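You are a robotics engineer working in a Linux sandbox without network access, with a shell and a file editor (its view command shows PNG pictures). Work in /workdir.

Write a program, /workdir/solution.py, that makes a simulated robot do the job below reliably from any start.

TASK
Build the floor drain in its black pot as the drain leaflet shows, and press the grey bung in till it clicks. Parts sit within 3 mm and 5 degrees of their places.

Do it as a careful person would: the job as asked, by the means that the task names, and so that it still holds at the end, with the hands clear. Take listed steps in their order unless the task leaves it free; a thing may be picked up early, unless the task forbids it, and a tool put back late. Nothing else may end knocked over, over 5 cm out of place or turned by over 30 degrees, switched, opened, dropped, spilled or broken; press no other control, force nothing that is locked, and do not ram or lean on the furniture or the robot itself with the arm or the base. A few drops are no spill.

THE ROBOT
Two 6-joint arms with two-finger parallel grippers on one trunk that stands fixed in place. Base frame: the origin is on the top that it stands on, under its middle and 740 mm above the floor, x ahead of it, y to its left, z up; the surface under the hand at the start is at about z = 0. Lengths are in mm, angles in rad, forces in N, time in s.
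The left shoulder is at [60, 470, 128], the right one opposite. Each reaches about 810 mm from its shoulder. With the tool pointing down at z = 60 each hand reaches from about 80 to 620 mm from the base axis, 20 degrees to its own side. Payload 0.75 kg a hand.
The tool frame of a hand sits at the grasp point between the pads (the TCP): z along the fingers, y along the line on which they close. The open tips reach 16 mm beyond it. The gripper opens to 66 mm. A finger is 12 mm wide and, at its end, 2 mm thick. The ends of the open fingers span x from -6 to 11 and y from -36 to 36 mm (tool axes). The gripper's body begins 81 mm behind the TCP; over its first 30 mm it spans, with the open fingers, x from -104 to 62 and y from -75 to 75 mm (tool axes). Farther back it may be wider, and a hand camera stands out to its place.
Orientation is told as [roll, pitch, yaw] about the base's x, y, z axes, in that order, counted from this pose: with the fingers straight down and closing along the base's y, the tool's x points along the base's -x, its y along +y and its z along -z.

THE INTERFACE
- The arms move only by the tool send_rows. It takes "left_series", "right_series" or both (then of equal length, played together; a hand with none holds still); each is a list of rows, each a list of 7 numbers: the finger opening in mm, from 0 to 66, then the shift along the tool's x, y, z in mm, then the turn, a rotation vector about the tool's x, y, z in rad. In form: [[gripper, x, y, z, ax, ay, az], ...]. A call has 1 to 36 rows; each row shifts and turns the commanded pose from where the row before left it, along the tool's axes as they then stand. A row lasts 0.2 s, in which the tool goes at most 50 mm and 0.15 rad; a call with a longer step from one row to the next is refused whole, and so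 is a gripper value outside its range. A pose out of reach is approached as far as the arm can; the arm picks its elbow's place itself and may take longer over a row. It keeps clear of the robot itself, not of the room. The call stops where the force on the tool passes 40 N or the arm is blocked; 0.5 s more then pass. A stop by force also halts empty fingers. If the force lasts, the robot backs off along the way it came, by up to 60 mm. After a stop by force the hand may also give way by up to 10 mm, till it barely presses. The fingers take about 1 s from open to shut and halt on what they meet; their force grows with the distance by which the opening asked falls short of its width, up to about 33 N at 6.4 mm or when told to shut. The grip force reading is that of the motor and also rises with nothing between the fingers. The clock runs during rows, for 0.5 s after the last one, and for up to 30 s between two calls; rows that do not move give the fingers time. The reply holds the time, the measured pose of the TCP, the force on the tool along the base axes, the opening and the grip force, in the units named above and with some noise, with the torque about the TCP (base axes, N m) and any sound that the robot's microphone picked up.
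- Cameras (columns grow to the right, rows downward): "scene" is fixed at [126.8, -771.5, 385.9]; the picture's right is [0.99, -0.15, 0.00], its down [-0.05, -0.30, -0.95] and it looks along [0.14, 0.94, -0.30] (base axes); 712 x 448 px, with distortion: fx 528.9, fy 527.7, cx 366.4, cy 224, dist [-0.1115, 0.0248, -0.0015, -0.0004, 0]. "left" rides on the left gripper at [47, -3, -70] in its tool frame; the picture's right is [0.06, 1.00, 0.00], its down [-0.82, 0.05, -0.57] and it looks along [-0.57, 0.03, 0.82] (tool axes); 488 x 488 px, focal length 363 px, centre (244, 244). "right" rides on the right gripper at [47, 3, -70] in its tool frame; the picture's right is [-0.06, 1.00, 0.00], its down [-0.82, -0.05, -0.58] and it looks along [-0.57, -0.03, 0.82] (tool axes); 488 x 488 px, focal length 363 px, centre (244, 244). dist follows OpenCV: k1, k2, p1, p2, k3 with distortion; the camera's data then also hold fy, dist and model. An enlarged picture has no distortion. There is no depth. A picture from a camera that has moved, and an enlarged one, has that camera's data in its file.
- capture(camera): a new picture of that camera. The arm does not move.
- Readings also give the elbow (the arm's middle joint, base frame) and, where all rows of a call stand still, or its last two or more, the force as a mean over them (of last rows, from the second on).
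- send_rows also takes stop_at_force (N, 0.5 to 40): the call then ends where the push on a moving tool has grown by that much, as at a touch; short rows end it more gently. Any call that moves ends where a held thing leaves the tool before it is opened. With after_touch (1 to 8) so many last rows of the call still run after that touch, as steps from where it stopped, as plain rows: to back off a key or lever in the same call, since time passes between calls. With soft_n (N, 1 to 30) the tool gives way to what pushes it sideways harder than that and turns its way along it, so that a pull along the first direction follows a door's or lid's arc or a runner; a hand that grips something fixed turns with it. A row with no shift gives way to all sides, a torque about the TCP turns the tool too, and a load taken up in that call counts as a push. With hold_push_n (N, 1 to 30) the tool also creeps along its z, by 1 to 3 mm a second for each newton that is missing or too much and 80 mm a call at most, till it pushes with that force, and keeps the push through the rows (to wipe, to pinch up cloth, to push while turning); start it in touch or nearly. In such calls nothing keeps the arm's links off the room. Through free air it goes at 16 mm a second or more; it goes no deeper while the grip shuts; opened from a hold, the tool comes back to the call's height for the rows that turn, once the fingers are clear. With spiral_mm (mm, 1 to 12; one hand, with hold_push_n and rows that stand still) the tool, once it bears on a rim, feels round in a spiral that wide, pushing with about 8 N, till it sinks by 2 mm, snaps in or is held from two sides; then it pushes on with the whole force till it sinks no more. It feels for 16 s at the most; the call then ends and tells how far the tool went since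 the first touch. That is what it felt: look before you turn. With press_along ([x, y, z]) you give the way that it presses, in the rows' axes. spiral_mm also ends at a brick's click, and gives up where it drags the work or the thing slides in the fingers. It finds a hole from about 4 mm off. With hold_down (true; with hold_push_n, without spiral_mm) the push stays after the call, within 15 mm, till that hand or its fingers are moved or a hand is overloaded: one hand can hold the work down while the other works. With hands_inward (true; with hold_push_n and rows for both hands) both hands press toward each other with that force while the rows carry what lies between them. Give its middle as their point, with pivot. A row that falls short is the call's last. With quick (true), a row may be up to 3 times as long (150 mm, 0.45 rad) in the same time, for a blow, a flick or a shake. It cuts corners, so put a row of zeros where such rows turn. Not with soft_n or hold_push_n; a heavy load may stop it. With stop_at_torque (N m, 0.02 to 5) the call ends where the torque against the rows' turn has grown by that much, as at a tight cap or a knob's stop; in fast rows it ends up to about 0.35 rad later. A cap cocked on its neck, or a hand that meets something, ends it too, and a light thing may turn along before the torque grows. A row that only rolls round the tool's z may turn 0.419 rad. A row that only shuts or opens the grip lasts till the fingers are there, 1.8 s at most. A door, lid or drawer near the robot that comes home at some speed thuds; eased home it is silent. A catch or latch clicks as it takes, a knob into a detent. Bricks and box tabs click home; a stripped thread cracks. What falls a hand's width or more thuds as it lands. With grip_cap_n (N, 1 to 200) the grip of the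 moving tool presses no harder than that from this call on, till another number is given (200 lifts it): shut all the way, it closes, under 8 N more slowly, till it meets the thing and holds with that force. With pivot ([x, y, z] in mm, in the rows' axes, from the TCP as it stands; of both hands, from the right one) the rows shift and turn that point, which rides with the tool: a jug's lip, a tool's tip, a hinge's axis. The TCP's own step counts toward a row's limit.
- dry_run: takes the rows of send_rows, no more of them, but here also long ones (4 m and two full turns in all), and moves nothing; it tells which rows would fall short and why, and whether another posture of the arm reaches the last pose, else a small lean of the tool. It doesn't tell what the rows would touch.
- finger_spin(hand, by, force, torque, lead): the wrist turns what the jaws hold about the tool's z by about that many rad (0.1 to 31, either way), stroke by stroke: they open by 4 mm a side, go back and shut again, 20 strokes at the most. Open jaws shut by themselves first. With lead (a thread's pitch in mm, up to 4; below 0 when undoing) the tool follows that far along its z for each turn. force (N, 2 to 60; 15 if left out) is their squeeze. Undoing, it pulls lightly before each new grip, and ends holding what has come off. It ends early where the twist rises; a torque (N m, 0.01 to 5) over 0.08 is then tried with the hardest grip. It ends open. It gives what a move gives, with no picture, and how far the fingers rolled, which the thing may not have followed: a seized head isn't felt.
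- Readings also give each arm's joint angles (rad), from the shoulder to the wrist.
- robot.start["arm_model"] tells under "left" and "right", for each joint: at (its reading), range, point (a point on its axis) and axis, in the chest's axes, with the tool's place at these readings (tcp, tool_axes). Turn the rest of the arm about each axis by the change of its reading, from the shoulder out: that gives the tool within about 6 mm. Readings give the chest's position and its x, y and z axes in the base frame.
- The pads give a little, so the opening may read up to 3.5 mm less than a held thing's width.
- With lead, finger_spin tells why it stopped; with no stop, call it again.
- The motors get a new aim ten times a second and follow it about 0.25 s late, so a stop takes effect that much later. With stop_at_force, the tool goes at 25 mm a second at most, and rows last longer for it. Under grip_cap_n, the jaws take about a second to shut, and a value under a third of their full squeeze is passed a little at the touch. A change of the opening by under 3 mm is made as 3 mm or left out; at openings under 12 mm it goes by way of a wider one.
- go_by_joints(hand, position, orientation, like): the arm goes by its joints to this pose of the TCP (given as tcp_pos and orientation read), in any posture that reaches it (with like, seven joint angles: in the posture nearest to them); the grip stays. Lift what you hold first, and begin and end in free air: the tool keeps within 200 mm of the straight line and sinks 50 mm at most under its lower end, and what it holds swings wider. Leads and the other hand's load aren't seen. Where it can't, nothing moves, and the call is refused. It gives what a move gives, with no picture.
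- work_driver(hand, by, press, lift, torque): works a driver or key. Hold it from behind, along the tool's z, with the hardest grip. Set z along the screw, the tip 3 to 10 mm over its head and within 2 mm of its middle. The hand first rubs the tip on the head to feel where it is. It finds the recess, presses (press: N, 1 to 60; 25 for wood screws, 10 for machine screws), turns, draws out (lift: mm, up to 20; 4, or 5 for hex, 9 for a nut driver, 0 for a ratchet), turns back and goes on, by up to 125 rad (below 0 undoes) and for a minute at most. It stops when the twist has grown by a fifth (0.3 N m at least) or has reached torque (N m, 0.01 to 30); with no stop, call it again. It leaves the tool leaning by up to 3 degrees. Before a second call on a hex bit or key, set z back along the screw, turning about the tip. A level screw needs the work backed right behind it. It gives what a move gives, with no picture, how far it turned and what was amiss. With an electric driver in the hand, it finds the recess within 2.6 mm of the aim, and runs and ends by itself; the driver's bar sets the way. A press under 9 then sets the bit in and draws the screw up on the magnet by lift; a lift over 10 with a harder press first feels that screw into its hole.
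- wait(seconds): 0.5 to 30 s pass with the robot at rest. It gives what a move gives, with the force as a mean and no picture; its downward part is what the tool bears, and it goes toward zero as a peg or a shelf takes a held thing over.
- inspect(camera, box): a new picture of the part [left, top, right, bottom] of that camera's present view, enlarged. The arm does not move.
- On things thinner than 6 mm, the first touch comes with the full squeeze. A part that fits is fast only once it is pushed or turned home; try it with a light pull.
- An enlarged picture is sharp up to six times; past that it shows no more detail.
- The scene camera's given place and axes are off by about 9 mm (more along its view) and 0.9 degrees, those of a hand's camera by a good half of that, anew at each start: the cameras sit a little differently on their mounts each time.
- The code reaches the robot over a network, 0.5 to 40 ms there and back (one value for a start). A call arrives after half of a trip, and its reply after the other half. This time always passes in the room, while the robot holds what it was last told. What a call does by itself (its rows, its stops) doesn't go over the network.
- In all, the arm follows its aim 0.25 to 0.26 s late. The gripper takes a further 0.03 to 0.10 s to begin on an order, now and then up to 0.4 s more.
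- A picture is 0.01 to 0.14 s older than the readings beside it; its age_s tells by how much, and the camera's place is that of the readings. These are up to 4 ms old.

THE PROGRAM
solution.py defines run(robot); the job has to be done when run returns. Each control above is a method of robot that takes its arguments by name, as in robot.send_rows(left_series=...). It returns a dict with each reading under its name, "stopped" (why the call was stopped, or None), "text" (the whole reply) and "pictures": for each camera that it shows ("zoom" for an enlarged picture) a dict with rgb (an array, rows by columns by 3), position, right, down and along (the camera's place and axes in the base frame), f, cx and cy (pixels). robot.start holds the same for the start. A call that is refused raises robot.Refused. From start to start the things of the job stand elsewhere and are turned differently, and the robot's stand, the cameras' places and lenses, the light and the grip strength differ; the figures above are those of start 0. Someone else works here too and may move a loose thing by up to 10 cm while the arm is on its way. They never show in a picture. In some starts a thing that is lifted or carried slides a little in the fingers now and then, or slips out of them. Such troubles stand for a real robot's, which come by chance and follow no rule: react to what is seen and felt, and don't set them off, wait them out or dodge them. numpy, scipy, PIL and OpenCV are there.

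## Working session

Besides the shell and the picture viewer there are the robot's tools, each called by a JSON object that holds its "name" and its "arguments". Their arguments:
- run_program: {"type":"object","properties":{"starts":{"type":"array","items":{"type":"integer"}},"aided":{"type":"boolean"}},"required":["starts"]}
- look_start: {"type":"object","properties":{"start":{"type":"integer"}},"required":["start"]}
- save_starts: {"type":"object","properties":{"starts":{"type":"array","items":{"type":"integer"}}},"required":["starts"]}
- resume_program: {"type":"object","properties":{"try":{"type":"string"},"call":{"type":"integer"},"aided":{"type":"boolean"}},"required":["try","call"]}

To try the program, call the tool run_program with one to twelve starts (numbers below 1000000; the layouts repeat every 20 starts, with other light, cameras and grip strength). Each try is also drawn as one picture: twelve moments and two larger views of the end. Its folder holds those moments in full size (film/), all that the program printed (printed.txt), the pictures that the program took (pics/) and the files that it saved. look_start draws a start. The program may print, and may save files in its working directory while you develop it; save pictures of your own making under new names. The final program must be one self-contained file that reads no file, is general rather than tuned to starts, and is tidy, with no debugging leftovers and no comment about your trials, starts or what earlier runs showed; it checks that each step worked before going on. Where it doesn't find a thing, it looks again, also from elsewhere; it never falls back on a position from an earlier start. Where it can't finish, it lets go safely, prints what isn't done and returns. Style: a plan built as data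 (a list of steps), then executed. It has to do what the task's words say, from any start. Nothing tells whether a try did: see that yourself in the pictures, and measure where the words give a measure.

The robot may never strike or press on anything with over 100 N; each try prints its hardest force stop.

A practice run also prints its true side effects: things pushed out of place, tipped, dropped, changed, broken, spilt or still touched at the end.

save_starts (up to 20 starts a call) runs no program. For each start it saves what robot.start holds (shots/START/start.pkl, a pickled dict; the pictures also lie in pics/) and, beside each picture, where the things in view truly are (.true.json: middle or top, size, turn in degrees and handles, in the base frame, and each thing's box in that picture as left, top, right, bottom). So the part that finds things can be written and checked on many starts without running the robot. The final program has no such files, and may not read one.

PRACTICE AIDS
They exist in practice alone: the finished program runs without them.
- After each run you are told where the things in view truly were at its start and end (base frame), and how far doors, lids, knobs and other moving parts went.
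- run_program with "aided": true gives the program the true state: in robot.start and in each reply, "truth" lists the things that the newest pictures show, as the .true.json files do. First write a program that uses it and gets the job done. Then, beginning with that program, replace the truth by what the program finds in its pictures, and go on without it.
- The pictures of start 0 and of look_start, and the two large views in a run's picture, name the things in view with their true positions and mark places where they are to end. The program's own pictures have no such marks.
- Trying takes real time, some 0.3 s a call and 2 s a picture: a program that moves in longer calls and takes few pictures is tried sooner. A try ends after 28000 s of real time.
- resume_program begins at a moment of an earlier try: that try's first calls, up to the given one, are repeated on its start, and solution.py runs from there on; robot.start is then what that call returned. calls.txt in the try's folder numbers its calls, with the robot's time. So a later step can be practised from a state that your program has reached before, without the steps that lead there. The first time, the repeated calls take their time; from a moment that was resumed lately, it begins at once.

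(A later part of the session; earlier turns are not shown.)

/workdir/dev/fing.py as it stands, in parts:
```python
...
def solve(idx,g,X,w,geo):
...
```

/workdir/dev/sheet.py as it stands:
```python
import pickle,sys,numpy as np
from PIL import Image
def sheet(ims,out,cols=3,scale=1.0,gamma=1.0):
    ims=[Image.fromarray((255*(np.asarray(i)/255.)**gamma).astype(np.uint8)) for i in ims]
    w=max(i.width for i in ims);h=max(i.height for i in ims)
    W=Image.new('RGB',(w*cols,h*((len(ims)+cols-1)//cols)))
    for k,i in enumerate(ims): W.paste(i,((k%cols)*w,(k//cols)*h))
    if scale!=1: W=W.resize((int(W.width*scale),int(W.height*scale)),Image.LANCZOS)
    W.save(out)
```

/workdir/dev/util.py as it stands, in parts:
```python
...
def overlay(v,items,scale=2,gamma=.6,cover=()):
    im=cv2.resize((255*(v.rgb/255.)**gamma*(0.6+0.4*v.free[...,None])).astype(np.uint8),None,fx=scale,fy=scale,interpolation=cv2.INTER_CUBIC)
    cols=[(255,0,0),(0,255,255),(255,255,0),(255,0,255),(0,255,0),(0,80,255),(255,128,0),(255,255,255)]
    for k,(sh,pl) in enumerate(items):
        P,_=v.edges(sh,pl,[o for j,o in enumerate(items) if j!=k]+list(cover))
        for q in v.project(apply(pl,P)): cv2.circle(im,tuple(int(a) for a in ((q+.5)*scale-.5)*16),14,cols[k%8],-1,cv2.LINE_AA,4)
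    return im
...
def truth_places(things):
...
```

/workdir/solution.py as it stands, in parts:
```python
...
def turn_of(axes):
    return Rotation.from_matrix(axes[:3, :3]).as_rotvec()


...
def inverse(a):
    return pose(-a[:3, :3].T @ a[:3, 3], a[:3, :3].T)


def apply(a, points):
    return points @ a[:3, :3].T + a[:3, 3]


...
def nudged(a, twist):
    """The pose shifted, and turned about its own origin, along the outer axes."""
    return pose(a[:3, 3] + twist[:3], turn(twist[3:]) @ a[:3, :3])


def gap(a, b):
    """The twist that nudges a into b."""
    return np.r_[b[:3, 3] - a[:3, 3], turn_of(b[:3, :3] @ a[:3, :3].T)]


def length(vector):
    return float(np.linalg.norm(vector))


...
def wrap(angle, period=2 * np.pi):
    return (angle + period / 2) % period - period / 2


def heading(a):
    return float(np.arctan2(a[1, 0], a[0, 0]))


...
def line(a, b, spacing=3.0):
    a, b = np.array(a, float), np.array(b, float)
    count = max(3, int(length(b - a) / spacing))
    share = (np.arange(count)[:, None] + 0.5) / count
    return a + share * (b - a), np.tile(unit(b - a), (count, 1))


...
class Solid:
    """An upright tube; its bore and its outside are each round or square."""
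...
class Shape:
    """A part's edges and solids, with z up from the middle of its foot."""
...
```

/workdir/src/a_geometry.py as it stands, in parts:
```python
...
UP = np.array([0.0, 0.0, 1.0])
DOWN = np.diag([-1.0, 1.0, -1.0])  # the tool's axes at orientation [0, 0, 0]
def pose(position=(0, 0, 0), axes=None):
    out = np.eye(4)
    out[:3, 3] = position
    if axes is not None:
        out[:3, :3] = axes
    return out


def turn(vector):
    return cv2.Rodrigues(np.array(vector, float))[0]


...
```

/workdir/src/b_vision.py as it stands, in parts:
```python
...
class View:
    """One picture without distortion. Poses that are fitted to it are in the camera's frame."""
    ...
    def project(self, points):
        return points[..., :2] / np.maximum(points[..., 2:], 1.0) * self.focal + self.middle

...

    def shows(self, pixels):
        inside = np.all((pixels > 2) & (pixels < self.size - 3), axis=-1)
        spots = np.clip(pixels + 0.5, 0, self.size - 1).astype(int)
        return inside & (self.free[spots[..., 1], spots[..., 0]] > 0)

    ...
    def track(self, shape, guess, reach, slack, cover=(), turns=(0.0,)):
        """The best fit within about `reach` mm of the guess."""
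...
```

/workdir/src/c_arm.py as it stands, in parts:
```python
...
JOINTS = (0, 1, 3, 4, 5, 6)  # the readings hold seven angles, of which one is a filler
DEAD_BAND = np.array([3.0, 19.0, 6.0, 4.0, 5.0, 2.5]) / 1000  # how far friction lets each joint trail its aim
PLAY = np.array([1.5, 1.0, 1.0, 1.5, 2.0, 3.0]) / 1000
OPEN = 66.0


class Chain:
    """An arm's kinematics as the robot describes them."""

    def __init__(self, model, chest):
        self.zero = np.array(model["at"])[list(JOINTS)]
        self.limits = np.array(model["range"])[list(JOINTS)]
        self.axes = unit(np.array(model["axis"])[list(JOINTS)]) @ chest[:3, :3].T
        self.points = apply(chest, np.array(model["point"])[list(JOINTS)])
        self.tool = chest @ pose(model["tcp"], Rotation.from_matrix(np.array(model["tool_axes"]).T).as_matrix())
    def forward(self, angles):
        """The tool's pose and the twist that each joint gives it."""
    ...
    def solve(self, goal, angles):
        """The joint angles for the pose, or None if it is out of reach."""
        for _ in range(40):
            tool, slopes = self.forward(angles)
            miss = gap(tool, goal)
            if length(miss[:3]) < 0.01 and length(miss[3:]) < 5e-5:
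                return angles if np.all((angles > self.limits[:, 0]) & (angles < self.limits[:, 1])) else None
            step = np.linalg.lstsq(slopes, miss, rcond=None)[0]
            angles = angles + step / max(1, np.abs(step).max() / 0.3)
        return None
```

View /workdir/start0/pics/000_scene.png

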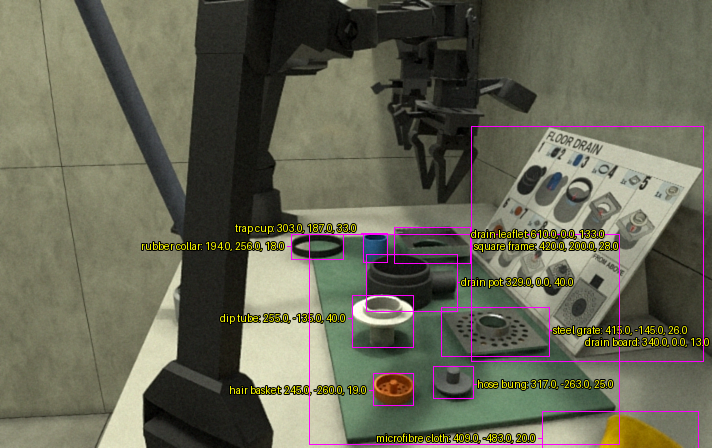

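```bash
cd /workdir && cat > dev/reach.py <<'E'
from util import *
st=pickle.load(open('shots/0/start.pkl','rb'))
ch=Chain(st['arm_model']['left'],pose(st['chest position'],np.array(st['chest axes']).T))
print(ch.limits.T,ch.zero,'\n',ch.axes,'\n',ch.points,ch.tool)
for z,pitch in((20,0),(120,0),(220,0),(300,0),(300,.35),(250,.5)):
    print('z',z,'pitch',pitch)
    for y in range(450,-301,-75):
        row=''
        for x in range(50,601,50):
            yaw=np.arctan2(y-470,x-60)
            q=ch.solve(pose([x,y,z],turn(UP*yaw)@turn([0,pitch,0])@DOWN),ch.zero)
            row+=' .' if q is None else ' X'
        print('%5d'%y,row)
for s in range(20):
    d={t['name']:t for c in('scene','left','right') for t in json.load(open(f'shots/{s}/pics/000_{c}.true.json'))['things']}
    l=d.get('drain leaflet');print(s,l and (l['centre'],l['size'],l['yaw'],l['tilt']),d['drain pot']['centre'],d['hose bung']['centre'])
print(l)
E
python dev/reach.py
```

```text
[[-3.05 -1.82  0.03 -3.05 -1.83 -3.05]
 [ 3.05  1.22  3.11  3.05  2.2   3.05]] [ 0.92  0.45  0.82 -0.    1.89  0.92] 
 [[ 0.    0.   -1.  ]
 [ 0.8   0.6   0.  ]
 [ 0.8   0.6   0.  ]
 [-0.57  0.76 -0.3 ]
 [ 0.8   0.6   0.  ]
 [ 0.01 -0.01  1.  ]] 
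 [[ 59.9 470.   80.1]
 [ 59.9 470.  128.1]
 [170.2 323.7 373. ]
 [285.2 171.2 432.5]
 [342.7  95.  462.2]
 [341.8  96.2 357.5]] [[ -1.     0.    -0.01 341.1 ]
 [  0.     1.     0.01  97.3 ]
 [  0.01   0.01  -1.   262.5 ]
 [  0.     0.     0.     1.  ]]
z 20 pitch 0
  450  X X X X X X X X X X X X
  375  X X X X X X X X X X X X
  300  X X X X X X X X X X X X
  225  X X X X X X X X X X X X
  150  X X X X X X X X X X X .
   75  X X X X X X X X X X . .
    0  X X X X X X X X . . . .
  -75  X X X X X X . . . . . .
 -150  . . . . . . . . . . . .
 -225  . . . . . . . . . . . .
 -300  . . . . . . . . . . . .
z 120 pitch 0
  450  X X X X X X X X X X X X
  375  X X X X X X X X X X X X
  300  X X X X X X X X X X X X
  225  X X X X X X X X X X X .
  150  X X X X X X X X X X . .
   75  X X X X X X X X X . . .
    0  X X X X X X X . . . . .
  -75  X X X X . . . . . . . .
 -150  . . . . . . . . . . . .
 -225  . . . . . . . . . . . .
 -300  . . . . . . . . . . . .
z 220 pitch 0
  450  X X X X X X X X X X X .
  375  X X X X X X X X X X X .
  300  X X X X X X X X X X X .
  225  X X X X X X X X X X . .
  150  X X X X X X X X X . . .
   75  X X X X X X X X . . . .
    0  X X X X X X . . . . . .
  -75  . . . . . . . . . . . .
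 -150  . . . . . . . . . . . .
 -225  . . . . . . . . . . . .
 -300  . . . . . . . . . . . .
z 300 pitch 0
  450  X X X X X X X X X X . .
  375  X X X X X X X X X X . .
  300  X X X X X X X X X X . .
  225  X X X X X X X X X . . .
  150  X X X X X X X X . . . .
   75  X X X X X X . . . . . .
    0  X X . . . . . . . . . .
  -75  . . . . . . . . . . . .
 -150  . . . . . . . . . . . .
 -225  . . . . . . . . . . . .
 -300  . . . . . . . . . . . .
z 300 pitch 0.35
  450  . . X X X X X X . . . .
  375  X X X X X X X . . . . .
  300  X X X X X X X . . . . .
  225  X X X X X X . . . . . .
  150  X X X . . . . . . . . .
   75  . . . . . . . . . . . .
    0  . . . . . . . . . . . .
  -75  . . . . . . . . . . . .
 -150  . . . . . . . . . . . .
 -225  . . . . . . . . . . . .
 -300  . . . . . . . . . . . .
z 250 pitch 0.5
  450  . X X X X X X X . . . .
  375  X X X X X X X X . . . .
  300  X X X X X X X . . . . .
  225  X X X X X X . . . . . .
  150  X X X X . . . . . . . .
   75  . . . . . . . . . . . .
    0  . . . . . . . . . . . .
  -75  . . . . . . . . . . . .
 -150  . . . . . . . . . . . .
 -225  . . . . . . . . . . . .
 -300  . . . . . . . . . . . .
0 ([610.0, 0.0, 133.0], [420.0, 193.0, 265.0], -90.0, 0) [329.0, 0.0, 40.0] [317.0, -263.0, 25.0]
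1 ([617.0, -3.0, 133.0], [420.0, 193.0, 265.0], -90.0, 0) [329.0, 0.0, 40.0] [197.0, 11.0, 25.0]
2 ([619.0, 18.0, 133.0], [420.0, 193.0, 265.0], -90.0, 0) [329.0, -50.0, 40.0] [483.0, -327.0, 25.0]
3 ([510.0, 0.0, 133.0], [420.0, 193.0, 265.0], -90.0, 0) [229.0, 0.0, 40.0] [304.0, -280.0, 25.0]
4 ([618.0, -13.0, 133.0], [420.0, 193.0, 265.0], -91.0, 0) [329.0, 50.0, 40.0] [334.0, -235.0, 25.0]
5 ([565.0, 44.0, 133.0], [420.0, 193.0, 265.0], -89.0, 0) [279.0, 50.0, 40.0] [368.0, -227.0, 25.0]
6 ([560.0, 50.0, 133.0], [420.0, 193.0, 265.0], -90.0, 0) [279.0, 50.0, 40.0] [309.0, -238.0, 25.0]
7 ([560.0, 50.0, 133.0], [420.0, 193.0, 265.0], -90.0, 0) [279.0, 50.0, 40.0] [367.0, -231.0, 25.0]
8 ([510.0, 0.0, 133.0], [420.0, 193.0, 265.0], -90.0, 0) [229.0, 0.0, 40.0] [288.0, -254.0, 25.0]
9 ([510.0, 0.0, 133.0], [420.0, 193.0, 265.0], -90.0, 0) [229.0, 0.0, 40.0] [364.0, -289.0, 25.0]
10 ([566.0, 53.0, 133.0], [420.0, 193.0, 265.0], -90.0, 0) [279.0, 50.0, 40.0] [411.0, -224.0, 25.0]
11 ([610.0, 0.0, 133.0], [420.0, 193.0, 265.0], -90.0, 0) [329.0, 0.0, 40.0] [439.0, -271.0, 25.0]
12 ([560.0, 50.0, 133.0], [420.0, 193.0, 265.0], -90.0, 0) [279.0, 50.0, 40.0] [235.0, -300.0, 15.0]
13 ([510.0, -18.0, 133.0], [420.0, 193.0, 265.0], -90.0, 0) [229.0, 0.0, 40.0] [232.0, -277.0, 25.0]
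14 ([610.0, 0.0, 133.0], [420.0, 193.0, 265.0], -90.0, 0) [329.0, 0.0, 40.0] [393.0, -299.0, 25.0]
15 ([613.0, 11.0, 133.0], [420.0, 193.0, 265.0], -89.0, 0) [329.0, 0.0, 40.0] [425.0, -262.0, 25.0]
16 ([614.0, -5.0, 133.0], [420.0, 193.0, 265.0], -91.0, 0) [329.0, 0.0, 40.0] [424.0, -267.0, 25.0]
17 ([560.0, 50.0, 133.0], [420.0, 193.0, 265.0], -90.0, 0) [279.0, 50.0, 40.0] [271.0, -198.0, 25.0]
18 ([564.0, 28.0, 133.0], [420.0, 193.0, 265.0], -89.0, 0) [279.0, 50.0, 40.0] [312.0, -248.0, 25.0]
19 ([610.0, 0.0, 133.0], [420.0, 193.0, 265.0], -90.0, 0) [329.0, 0.0, 40.0] [230.0, -327.0, 25.0]
{'name': 'drain leaflet', 'centre': [610.0, 0.0, 133.0], 'size': [420.0, 193.0, 265.0], 'yaw': -90.0, 'tilt': 0, 'foot_top_z': [0.0, 265.0], 'box': [277, 252, 488, 488]}
```

```bash
cd /workdir && python - <<'E'
import re
s=open('src/c_arm.py').read()
s=s[:s.index('class Chain:')].replace('PLAY = np.array([1.5, 1.0, 1.0, 1.5, 2.0, 3.0]) / 1000\n','')+s[s.index('class Chain:'):]
s=s.rstrip('\n')+'''


def finger_edges(opening):
    edges = (((7.2, -0.1, 16), (-0.5, -0.1, 16), 1.0), ((-2.1, 0.05, 14.3), (-21.9, 5.6, -40), 2.9),
             ((8.6, 2.1, 15.1), (13.0, 11.8, -7.2), 1.5))
    lines = [line(*((np.array([a, b]) + (0, opening / 2, 0)) * (1, side, 1)), spacing)
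             for side in (-1, 1) for a, b, spacing in edges]
    return Shape(lines, [Solid(0, 0.1, 0, 0.1)])


FINGER = np.array([(8.4, -0.1, 16), (-1.5, -0.1, 16), (8.4, 1.7, 16), (-1.5, 1.7, 16), (-22, 5.6, -40),
                   (20.5, 6, -45), (20.5, 28.5, -45), (-22, 28.5, -40)])
KNUCKLE = np.array([(x, y, z) for x in (-30, 31) for y in (2, 60) for z in (-51, -62)])


class Arm:
    """One arm with its camera. `hand` is the true pose of the fingers, as far as it is known."""

    def __init__(self, robot, side):
        self.robot, self.side = robot, side
        start = robot.start
        self.chain = Chain(start["arm_model"][side], pose(start["chest position"], np.array(start["chest axes"]).T))
        self.shoulder = self.chain.points[1]
        self.read(start)
        self.aim = self.angles  # the commanded pose, in joint angles
        self.bias = np.zeros(6)  # the middle of each joint's dead band
        self.opening = OPEN
        self.mount = inverse(self.chain.forward(self.angles)[0]) @ camera_pose(start["pictures"][side])
        self.errors = np.zeros(12)  # joint offsets, then the twist of the camera on its mount
        self.fingers = inverse(self.mount)  # the hand's pose in the camera's frame
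        self.finger_fits = []

    # ------------------------------------------------ where it is

    def read(self, reply):
        self.reply = reply
        axes = Rotation.from_euler("xyz", reply[self.side + "_orientation"]).as_matrix() @ DOWN
        joints = np.array(reply[self.side + "_joint angles"])[list(JOINTS)]
        self.angles = self.chain.solve(pose(reply[self.side + "_tcp_pos"], axes), joints)[0]
        self.width = reply[self.side + "_gripper_width"]

    def camera_at(self, angles, errors=None):
        errors = self.errors if errors is None else errors
        return self.chain.forward(angles + errors[:6])[0] @ self.mount @ nudged(np.eye(4), errors[6:])

    @property
    def hand(self):
        return self.camera_at(self.angles) @ self.fingers

    def solve(self, hand, near=None):
        """The joint angles that bring the hand there, and how far they keep from their limits."""
        tool = hand @ inverse(self.mount @ nudged(np.eye(4), self.errors[6:]) @ self.fingers)
        if near is None:
            swing = -self.azimuth(hand[:3, 3])
            near = np.array([swing, 0.4, 1.2, 0, 1.5, wrap(swing + heading(hand[:3, :3] @ DOWN))])
        angles, reached = self.chain.solve(tool, near + self.errors[:6])
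        angles = angles - self.errors[:6]
        return angles, self.chain.room(angles) if reached else -1.0

    def reaches(self, *hands):
        return all(self.solve(hand)[1] > 0 for hand in hands)

    def azimuth(self, point):
        return float(np.arctan2(point[1] - self.shoulder[1], point[0] - self.shoulder[0]))

    # ------------------------------------------------ seeing

    def look(self):
        picture = self.robot.capture(camera=self.side)["pictures"][self.side]
        view = View(picture)
        view.angles = self.chain.solve(camera_pose(picture) @ inverse(self.mount), self.angles)[0]
        if self.opening == OPEN and len(self.finger_fits) < 5:
            self.find_fingers(view)
        view.camera = self.camera_at(view.angles)
        for solid in (FINGER, KNUCKLE):
            for side in (-1, 1):
                view.block(apply(self.fingers, (solid + (0, self.width / 2, 0)) * (1, side, 1)))
        return view

    def find_fingers(self, view):
        fit = view.track(finger_edges(OPEN), inverse(self.mount), 13, (6, 0.006))
        if fit.score > 0.7:
            self.finger_fits.append(gap(inverse(self.mount), fit.place))
            self.fingers = nudged(inverse(self.mount), np.median(self.finger_fits, axis=0))

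    def gaze(self, point, distance, slant, azimuth):
        """The hand's pose that has the camera look at the point, `slant` off the vertical."""
        axes = hand_axes(azimuth, slant - CAMERA_SLANT)
        camera = pose(axes=axes) @ inverse(self.fingers)
        return pose(point - distance * camera[:3, 2] - camera[:3, 3], axes)

    # ------------------------------------------------ moving

    def send(self, aims, rest=0, **options):
        """Plays one row for each aim. Returns why the arm stopped early, if it did."""
        poses = [self.chain.forward(aim)[0] for aim in [self.aim, *aims]]
        steps = [inverse(a) @ b for a, b in zip(poses, poses[1:])] + [np.eye(4)] * rest
        rows = [[self.opening, *step[:3, 3].tolist(), *turn_of(step).tolist()] for step in steps]
        for first in range(0, len(rows), 36):
            self.read(self.robot.send_rows(**{self.side + "_series": rows[first:first + 36]}, **options))
            if self.reply["stopped"]:
                self.aim = self.angles + self.bias
                return self.reply["stopped"]
        self.aim = aims[-1] if len(aims) else self.aim
        return None

    def move(self, goal, pace=25.0, **options):
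        """Goes straight to the pose, `pace` mm a row, with each joint aimed across its dead band."""
        start, first = self.hand, self.angles
        last = self.solve(goal)[0]
        count = max(length(goal[:3, 3] - start[:3, 3]) / pace, np.abs(last - first).max() / 0.08)
        path = [first]
        for share in np.linspace(0, 1, int(1.3 * count) + 2)[1:]:
            share -= 0.3 * np.sin(2 * np.pi * share) / (2 * np.pi)
            near = first + share * (last - first)
            axes = (self.camera_at(near) @ self.fingers)[:3, :3]
            path.append(self.solve(pose(start[:3, 3] + share * (goal - start)[:3, 3], axes), near)[0])
        ways = np.clip(np.diff(path, axis=0) / 0.001, -1, 1)
        stopped = self.send(path[1:] + self.bias + ways * DEAD_BAND, rest=1, **options)
        if not stopped:
            driven = np.abs(self.angles - path[max(-len(path), -4)]) > 0.008
            self.learn_bias(ways[-1] * driven)
        return stopped

    def learn_bias(self, ways):
        lag = self.aim - self.angles
        self.bias += 0.6 * np.abs(ways) * (lag - np.sign(ways) * DEAD_BAND - self.bias)
        self.bias = np.clip(self.bias, lag - 1.3 * DEAD_BAND, lag + 1.3 * DEAD_BAND)


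def camera_pose(picture):
    axes = np.array([picture["right"], picture["down"], picture["along"]]).T
    return pose(picture["position"], Rotation.from_matrix(axes).as_matrix())


def hand_axes(azimuth, lean=0.0):
    """Fingers down, the camera looking toward `azimuth`, the tips leaning that way by `lean`."""
    return turn(UP * azimuth) @ turn((0, -lean, 0)) @ DOWN
'''
s=s.replace('''        """The joint angles for the pose, or None if it is out of reach."""''','''        """The joint angles for the pose, and whether they reach it."""''')
s=s.replace('''                return angles if np.all((angles > self.limits[:, 0]) & (angles < self.limits[:, 1])) else None
            step = np.linalg.lstsq(slopes, miss, rcond=None)[0]
            angles = angles + step / max(1, np.abs(step).max() / 0.3)
        return None
''','''                return angles, True
            step = np.linalg.lstsq(slopes, miss, rcond=None)[0]
            angles = angles + step / max(1, np.abs(step).max() / 0.3)
        return angles, False

    def room(self, angles):
        return float(np.min([angles - self.limits[:, 0] - MARGINS, self.limits[:, 1] - angles - MARGINS]))
''').replace('range(40)','range(20)')
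s=s.replace('OPEN = 66.0\n','MARGINS = np.array([0.1, 0.1, 0.35, 0.1, 0.08, 0.3])  # kept from the ends of each joint\'s range\nCAMERA_SLANT = 0.61\nOPEN = 66.0\n')
open('src/c_arm.py','w').write(s)
s=open('src/b_vision.py').read()
s=s.replace('''    def shows(self, pixels):''','''    def block(self, corners):
        """Leaves out what a convex body in front of the camera covers."""
        hull = cv2.convexHull(np.round(self.project(corners)).astype(np.int32))
        cv2.fillConvexPoly(self.free, hull, 0)
        cv2.polylines(self.free, [hull], True, 0, 9)
        self.fields.clear()

    def shows(self, pixels):''')
open('src/b_vision.py','w').write(s)
E
cat > dev/t_survey.py <<'E'
import pickle
def run(robot):
    LOG=[];truth={}
    def note(r):
        for t in r.get('truth') or []: truth[t['name']]=t
    note(robot.start)
    cap=robot.capture
    def capture(**k):
        r=cap(**k);note(r);LOG.append(dict(pic=r['pictures'][k['camera']]));return r
    robot.capture=capture
    note(robot.capture(camera='scene'));LOG.clear()
    arms={s:Arm(robot,s) for s in('left','right')}
    def park(a):
        s=np.sign(a.shoulder[1]);p=np.array([230,s*380,260.]);print('park',a.move(pose(p,hand_axes(a.azimuth(p)))))
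    def shot(a,tag,goal):
        st=a.move(goal);print(tag,st,np.round(gap(a.hand,goal)*[1,1,1,57,57,57],1),np.round(a.bias*1e3),a.reply['text'][:150] if 'short' in a.reply['text'] else '')
        v=a.look();LOG[-1].update(tag=tag,side=a.side,angles=v.angles,width=a.width)
    for a in arms.values(): park(a)
    for a in arms.values():
        s=np.sign(a.shoulder[1])
        for x,y in((260,20),(130,170),(390,210),(230,340)):
            p=np.array([x,y*s,10.])
            for slant in(.35,.5,.65,.8):
                g=a.gaze(p,370,slant,a.azimuth(p))
                if a.reaches(g): print(slant);shot(a,'lookout',g);break
            else: print('no lookout',x,y)
        pot=np.array(truth['drain pot']['centre'])+[-19,0,0]
        for dist,slant,da in((260,.6,0),(200,.6,.8),(200,.85,.3),(190,.45,0),(200,.85,-.4),(200,.6,-.9),(260,.75,-.5)):
            for sl in(slant,slant+.15,slant+.3):
                g=a.gaze(pot,dist,sl,a.azimuth(pot)+da*s)
                if a.reaches(g): shot(a,'pot',g);break
            else: print('no view',dist,slant,da)
        park(a);print(np.round(np.array(a.finger_fits)*[1,1,1,57,57,57],2))
    st={k:v for k,v in robot.start.items()}
    pickle.dump(dict(log=LOG,truth=truth,start=st),open('log.pkl','wb'))
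E
cat > mk.sh <<'E'
#!/bin/sh
cd /workdir; cat src/[a-w]_*.py "$@" > solution.py; python -c "import ast;ast.parse(open('solution.py').read())"; wc -l solution.py
E
chmod +x mk.sh; ./mk.sh dev/t_survey.py
```

```text
604 solution.py
```

{"name": "run_program", "arguments": {"starts": [8], "aided": true}}

```text
start 8: the program ran to its end; ended at 77 s after 43 calls; force stops 0; side effects: none; picture: runs/008_start8/film.png
truly, at the start (base frame, mm): trap cup middle [84.0, 138.0, 33.0], turned 13.0 degrees; rubber collar middle [78.0, 266.0, 17.0], turned -17.0 degrees; square frame middle [258.0, 143.0, 28.0], turned -6.0 degrees; dip tube middle [155.0, -135.0, 40.0], turned -90.0 degrees; hair basket middle [145.0, -260.0, 19.0], turned -90.0 degrees; steel grate middle [315.0, -145.0, 26.0], turned -90.0 degrees; hose bung middle [288.0, -254.0, 25.0], turned -84.0 degrees; drain pot middle [229.0, 0.0, 40.0], turned -90.0 degrees; drain board middle [240.0, 0.0, 13.0], turned -90.0 degrees; drain leaflet middle [510.0, 0.0, 133.0], turned -90.0 degrees; microfibre cloth middle [309.0, -483.0, 20.0], its own corners [[282.0, -383.0, 3.0], [289.0, -523.0, 2.0], [277.0, -576.0, 27.0], [400.0, -371.0, 2.0]], 31% lying open
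truly, at the end (base frame, mm): trap cup middle [84.0, 138.0, 33.0], turned 13.0 degrees; rubber collar middle [78.0, 266.0, 17.0], turned -17.0 degrees; square frame middle [258.0, 143.0, 28.0], turned -6.0 degrees; dip tube middle [155.0, -135.0, 40.0], turned -90.0 degrees; hair basket middle [145.0, -260.0, 19.0], turned -90.0 degrees; steel grate middle [315.0, -145.0, 26.0], turned -90.0 degrees; hose bung middle [288.0, -254.0, 25.0], turned -84.0 degrees; microfibre cloth middle [309.0, -483.0, 20.0], its own corners [[282.0, -383.0, 3.0], [289.0, -523.0, 2.0], [277.0, -576.0, 27.0], [400.0, -371.0, 2.0]], 31% lying open; drain pot middle [229.0, 0.0, 40.0], turned -90.0 degrees
park None
park None
0.35
lookout None [ 4.3  2.7  5.2 -1.   0.6  0. ] [  6.   5. -10.  -1.   4.  -0.] 
0.35
lookout None [ 3.1 -0.1 -3.   0.6  0.5  0.1] [ -5.  10.  -6.   0.   3. -11.] 
0.35
lookout None [-1.2 -0.9  3.3  0.2 -0.8  0.4] [  1.   7. -11.  -4.   5.   4.] 
0.35
lookout None [ 1.2 -2.7 -2.3  1.1  0.6 -0.1] [ 19.  18. -10.  -4.   5.  21.] 
pot None [ 4.5  4.5  6.3 -1.1  0.5  0.1] [ 5.  4. -4.  4.  3.  0.] 
pot None [ 3.8 -0.4  2.7 -0.6 -0.2  0.4] [ 0.  1. -5.  4.  1.  0.] 
pot None [ 0.5  0.2 -0.5  0.   0.3 -0.2] [ -3.   1.  -5.   9.   0. -11.] 
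pot None [ 0.4  0.3  1.7  0.3 -0.6  0.4] [-1.  1. -8.  2.  6. -4.] 
pot None [ 0.4 -0.1 -2.7  0.2 -0.1  0.1] [-1.  4. -6.  0.  1. -2.] 
pot None [-1.3 -0.3  1.5 -0.4  0.1  0. ] [ 0.  1. -4.  3. -1. -2.] 
pot None [-1.6  1.1 -3.3  0.6  0.1 -0. ] [ 3.  2.  1.  1. -1.  2.] 
park None
[[ 2.2  -4.6  -1.68  0.26  0.17  0.17]
 [ 2.18 -4.54 -1.79  0.27  0.19  0.15]
 [ 2.19 -4.56 -1.7   0.28  0.24  0.17]
 [ 2.22 -4.55 -1.72  0.27  0.18  0.2 ]
 [ 2.22 -4.56 -1.73  0.26  0.16  0.2 ]]
0.35
lookout None [-1.  -3.2  9.6  1.7  0.1  0.2] [-4. -5. -2.  7.  0. -9.] 
0.35
lookout None [ 1.8  1.7 -2.4 -0.5  0.4 -0.3] [-10.   2.  -2.  10.  -1. -12.] 
0.35
lookout None [-0.3  0.1  4.6  0.2 -0.7 -0.6] [ -9.  -2. -10.   9.   2.  -0.] 
0.35
lookout None [ 1.  -0.1 -5.3 -1.3  1.3  0.2] [-9.  8.  2.  9.  2. -3.] 
pot None [-1.4  1.1 11.6  1.9  0.   0.4] [ -9.  -7.  -3.  15.   1. -12.] 
pot None [-0.7 -1.1  4.7  0.6 -0.3 -0. ] [ -8. -16.   2.  15.  -1. -10.] 
pot None [-3.4  2.3 -3.  -0.1  0.2  0.2] [ -4. -10.   0.  16.  -3.  -7.] 
pot None [ 0.8  1.8  3.8  0.4 -0.5 -0.1] [ -3. -11.  -9.  12.  -1.  -4.] 
no view 200 0.85 -0.4
no view 200 0.6 -0.9
no view 260 0.75 -0.5
park None
[[ 2.54  1.12  3.9  -0.03  0.1  -0.52]
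 [ 2.62  1.17  3.8  -0.02  0.04 -0.44]
 [ 2.62  1.22  3.78  0.01 -0.03 -0.45]
 [ 2.56  1.18  3.78  0.04  0.11 -0.52]
 [ 2.57  1.13  3.85 -0.01  0.09 -0.5 ]]
```

```bash
cd /workdir && cat > dev/s1.py <<'E'
from util import *
class R: pass
def load(run):
    D=pickle.load(open(glob.glob(f'/workdir/runs/{run}*/log.pkl')[0],'rb'));r=R();r.start=D['start']
    arms={s:Arm(r,s) for s in('left','right')};V=[]
    for l in D['log']:
        a=arms[l['side']];r.capture=lambda camera:{'pictures':{camera:l['pic']}};a.angles=l['angles'];a.width=l['width']
        v=a.look();v.tag=l['tag'];v.arm=a;V.append(v)
    return arms,V,truth_places(D['truth'].values())
if __name__=='__main__':
    arms,V,T=load(sys.argv[1]);print(arms['right'].chain.axes,arms['right'].chain.limits.T)
    sheet([overlay(v,[],scale=1) for v in V[:8]+V[11:15]],'v/a.png',cols=4)
E
python dev/s1.py 008
```

```text
[[ 0.    0.    1.  ]
 [-0.47  0.89  0.  ]
 [-0.47  0.89  0.  ]
 [ 0.88  0.46  0.04]
 [-0.47  0.89  0.  ]
 [-0.01 -0.   -1.  ]] [[-3.05 -1.82  0.03 -3.05 -1.83 -3.05]
 [ 3.05  1.22  3.11  3.05  2.2   3.05]]
```

View /workdir/v/a.png

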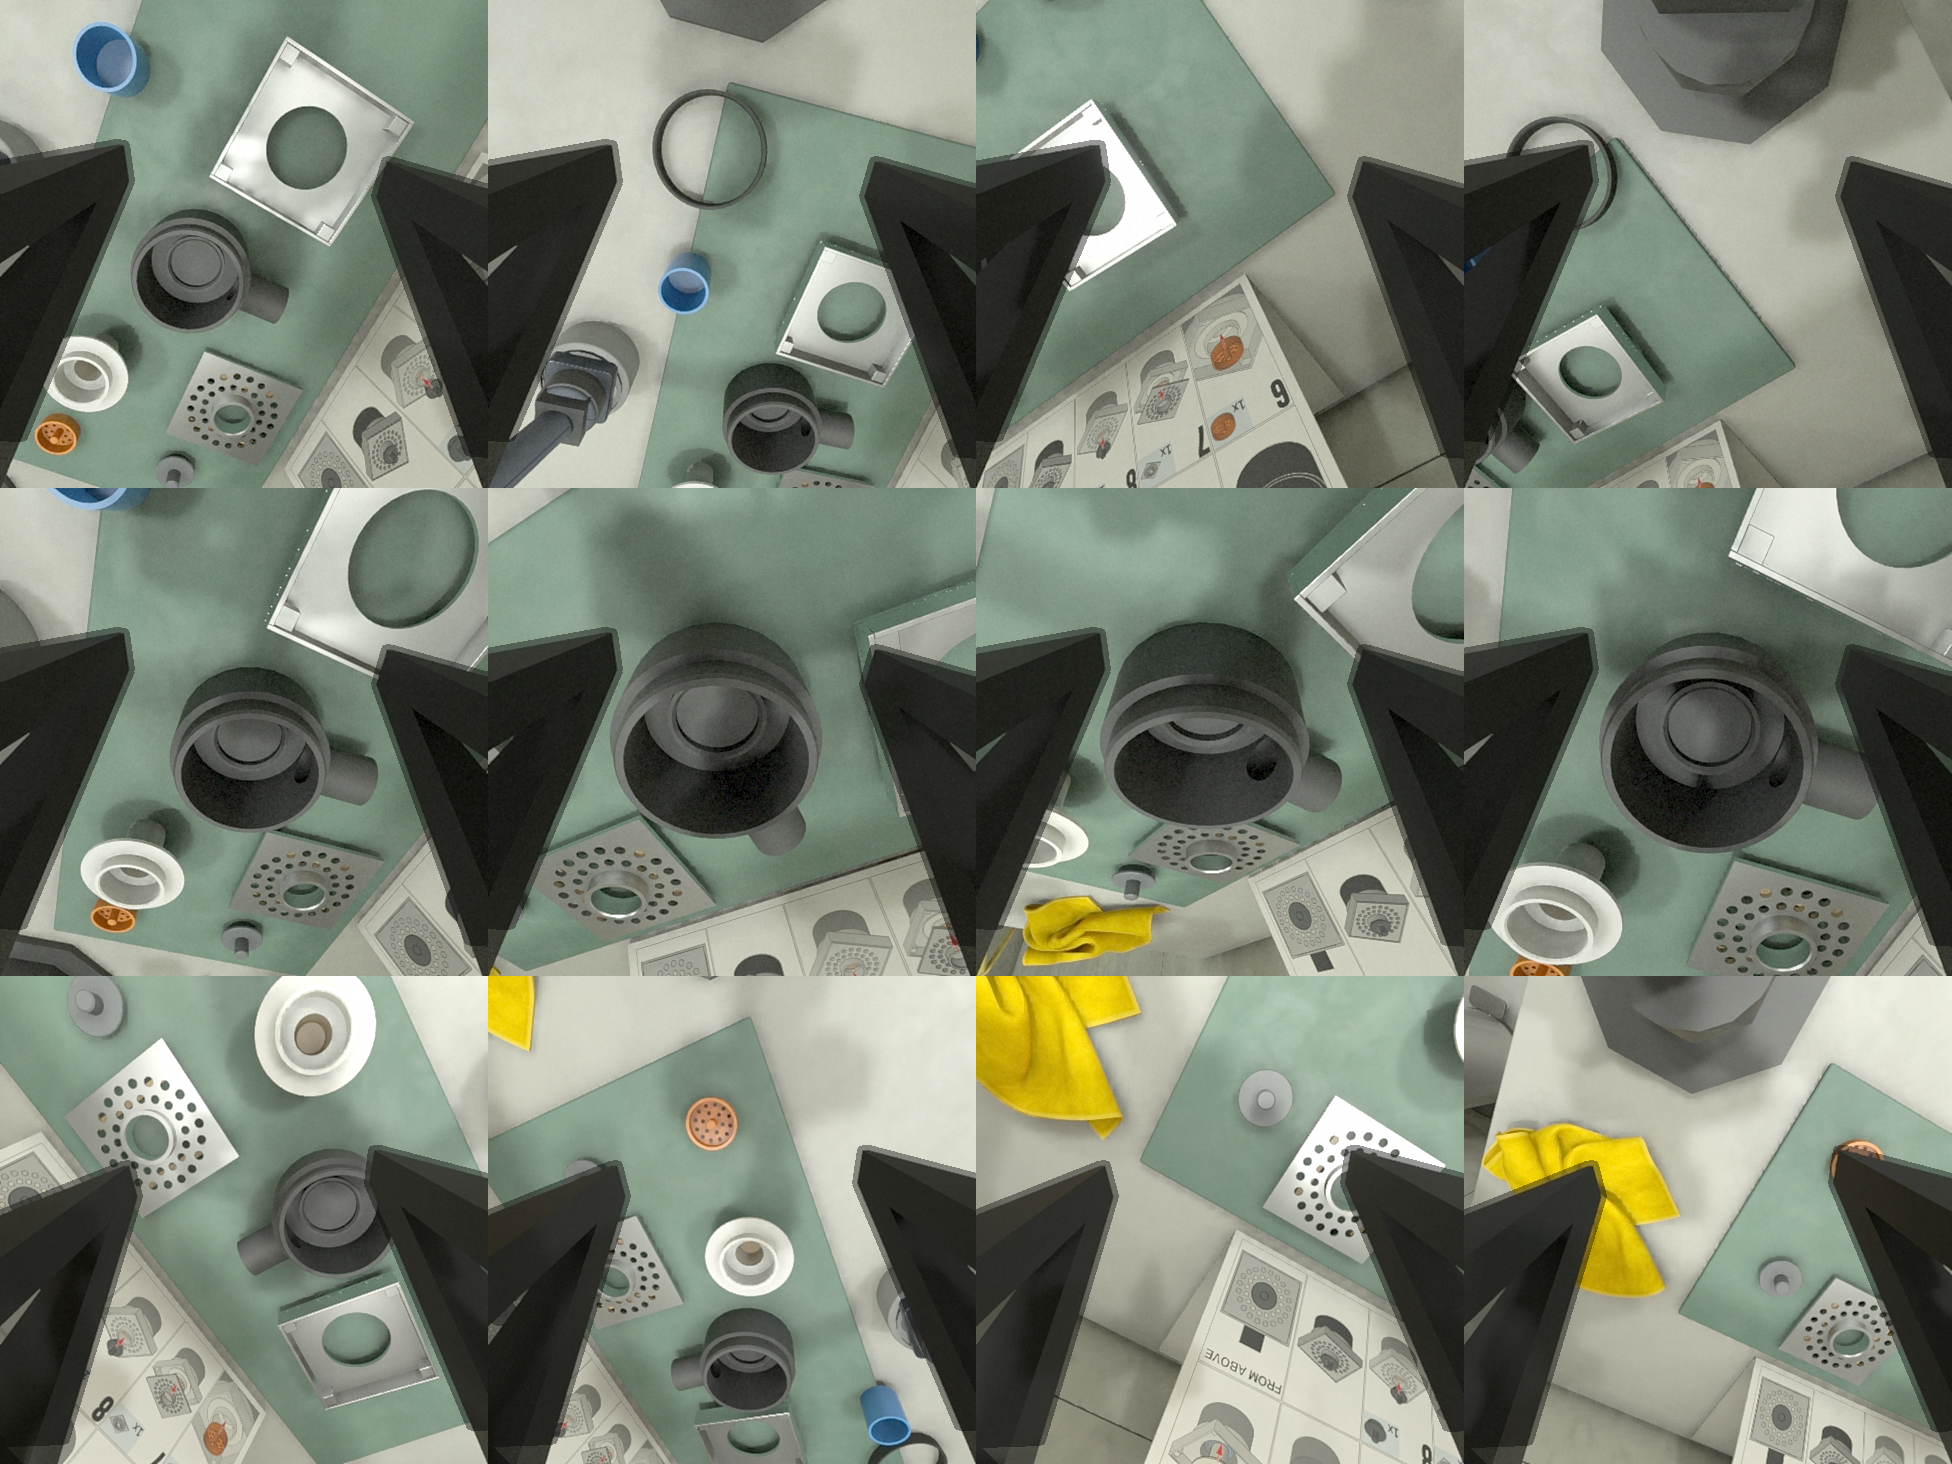

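```bash
cd /workdir && python - <<'E'
s=open('src/c_arm.py').read()
s=s.replace('''            swing = -self.azimuth(hand[:3, 3])
            near = np.array([swing, 0.4, 1.2, 0, 1.5, wrap(swing + heading(hand[:3, :3] @ DOWN))])
''','''            swing = self.azimuth(hand[:3, 3])
            roll = wrap(heading(hand[:3, :3] @ DOWN) - swing)
            near = np.array([swing, 0.4, 1.2, 0, 1.5, roll])
            near[[0, 5]] *= np.sign(self.chain.axes[[0, 5], 2])
''')
s=s.replace('''    def learn_bias(self''','''    def anchor(self):
        """Names the commanded pose outright, since a stop leaves it only roughly known. For free air."""
        tool = self.chain.forward(self.angles)[0]
        orientation = Rotation.from_matrix(tool[:3, :3] @ DOWN).as_euler("xyz")
        self.aim = self.angles
        self.read(self.robot.go_by_joints(hand=self.side, position=tool[:3, 3].tolist(),
                                          orientation=orientation.tolist(), like=self.reply[self.side + "_joint angles"]))

    def learn_bias(self''')
open('src/c_arm.py','w').write(s)
s=open('dev/t_survey.py').read()
s=s.replace("    for a in arms.values(): park(a)\n","    for a in arms.values():\n        q=a.angles;a.anchor();print('anchor',np.round((a.angles-q)*1e3),a.reply['text'][:300]);park(a)\n")
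s=s.replace("np.round(a.bias*1e3),","np.round(a.bias*1e3),np.round((a.aim-a.angles)*1e3),")
s=s.replace(";print(np.round(np.array(a.finger_fits)*[1,1,1,57,57,57],2))","").replace("print(slant);","")
open('dev/t_survey.py','w').write(s)
E
./mk.sh dev/t_survey.py
```

```text
615 solution.py
```

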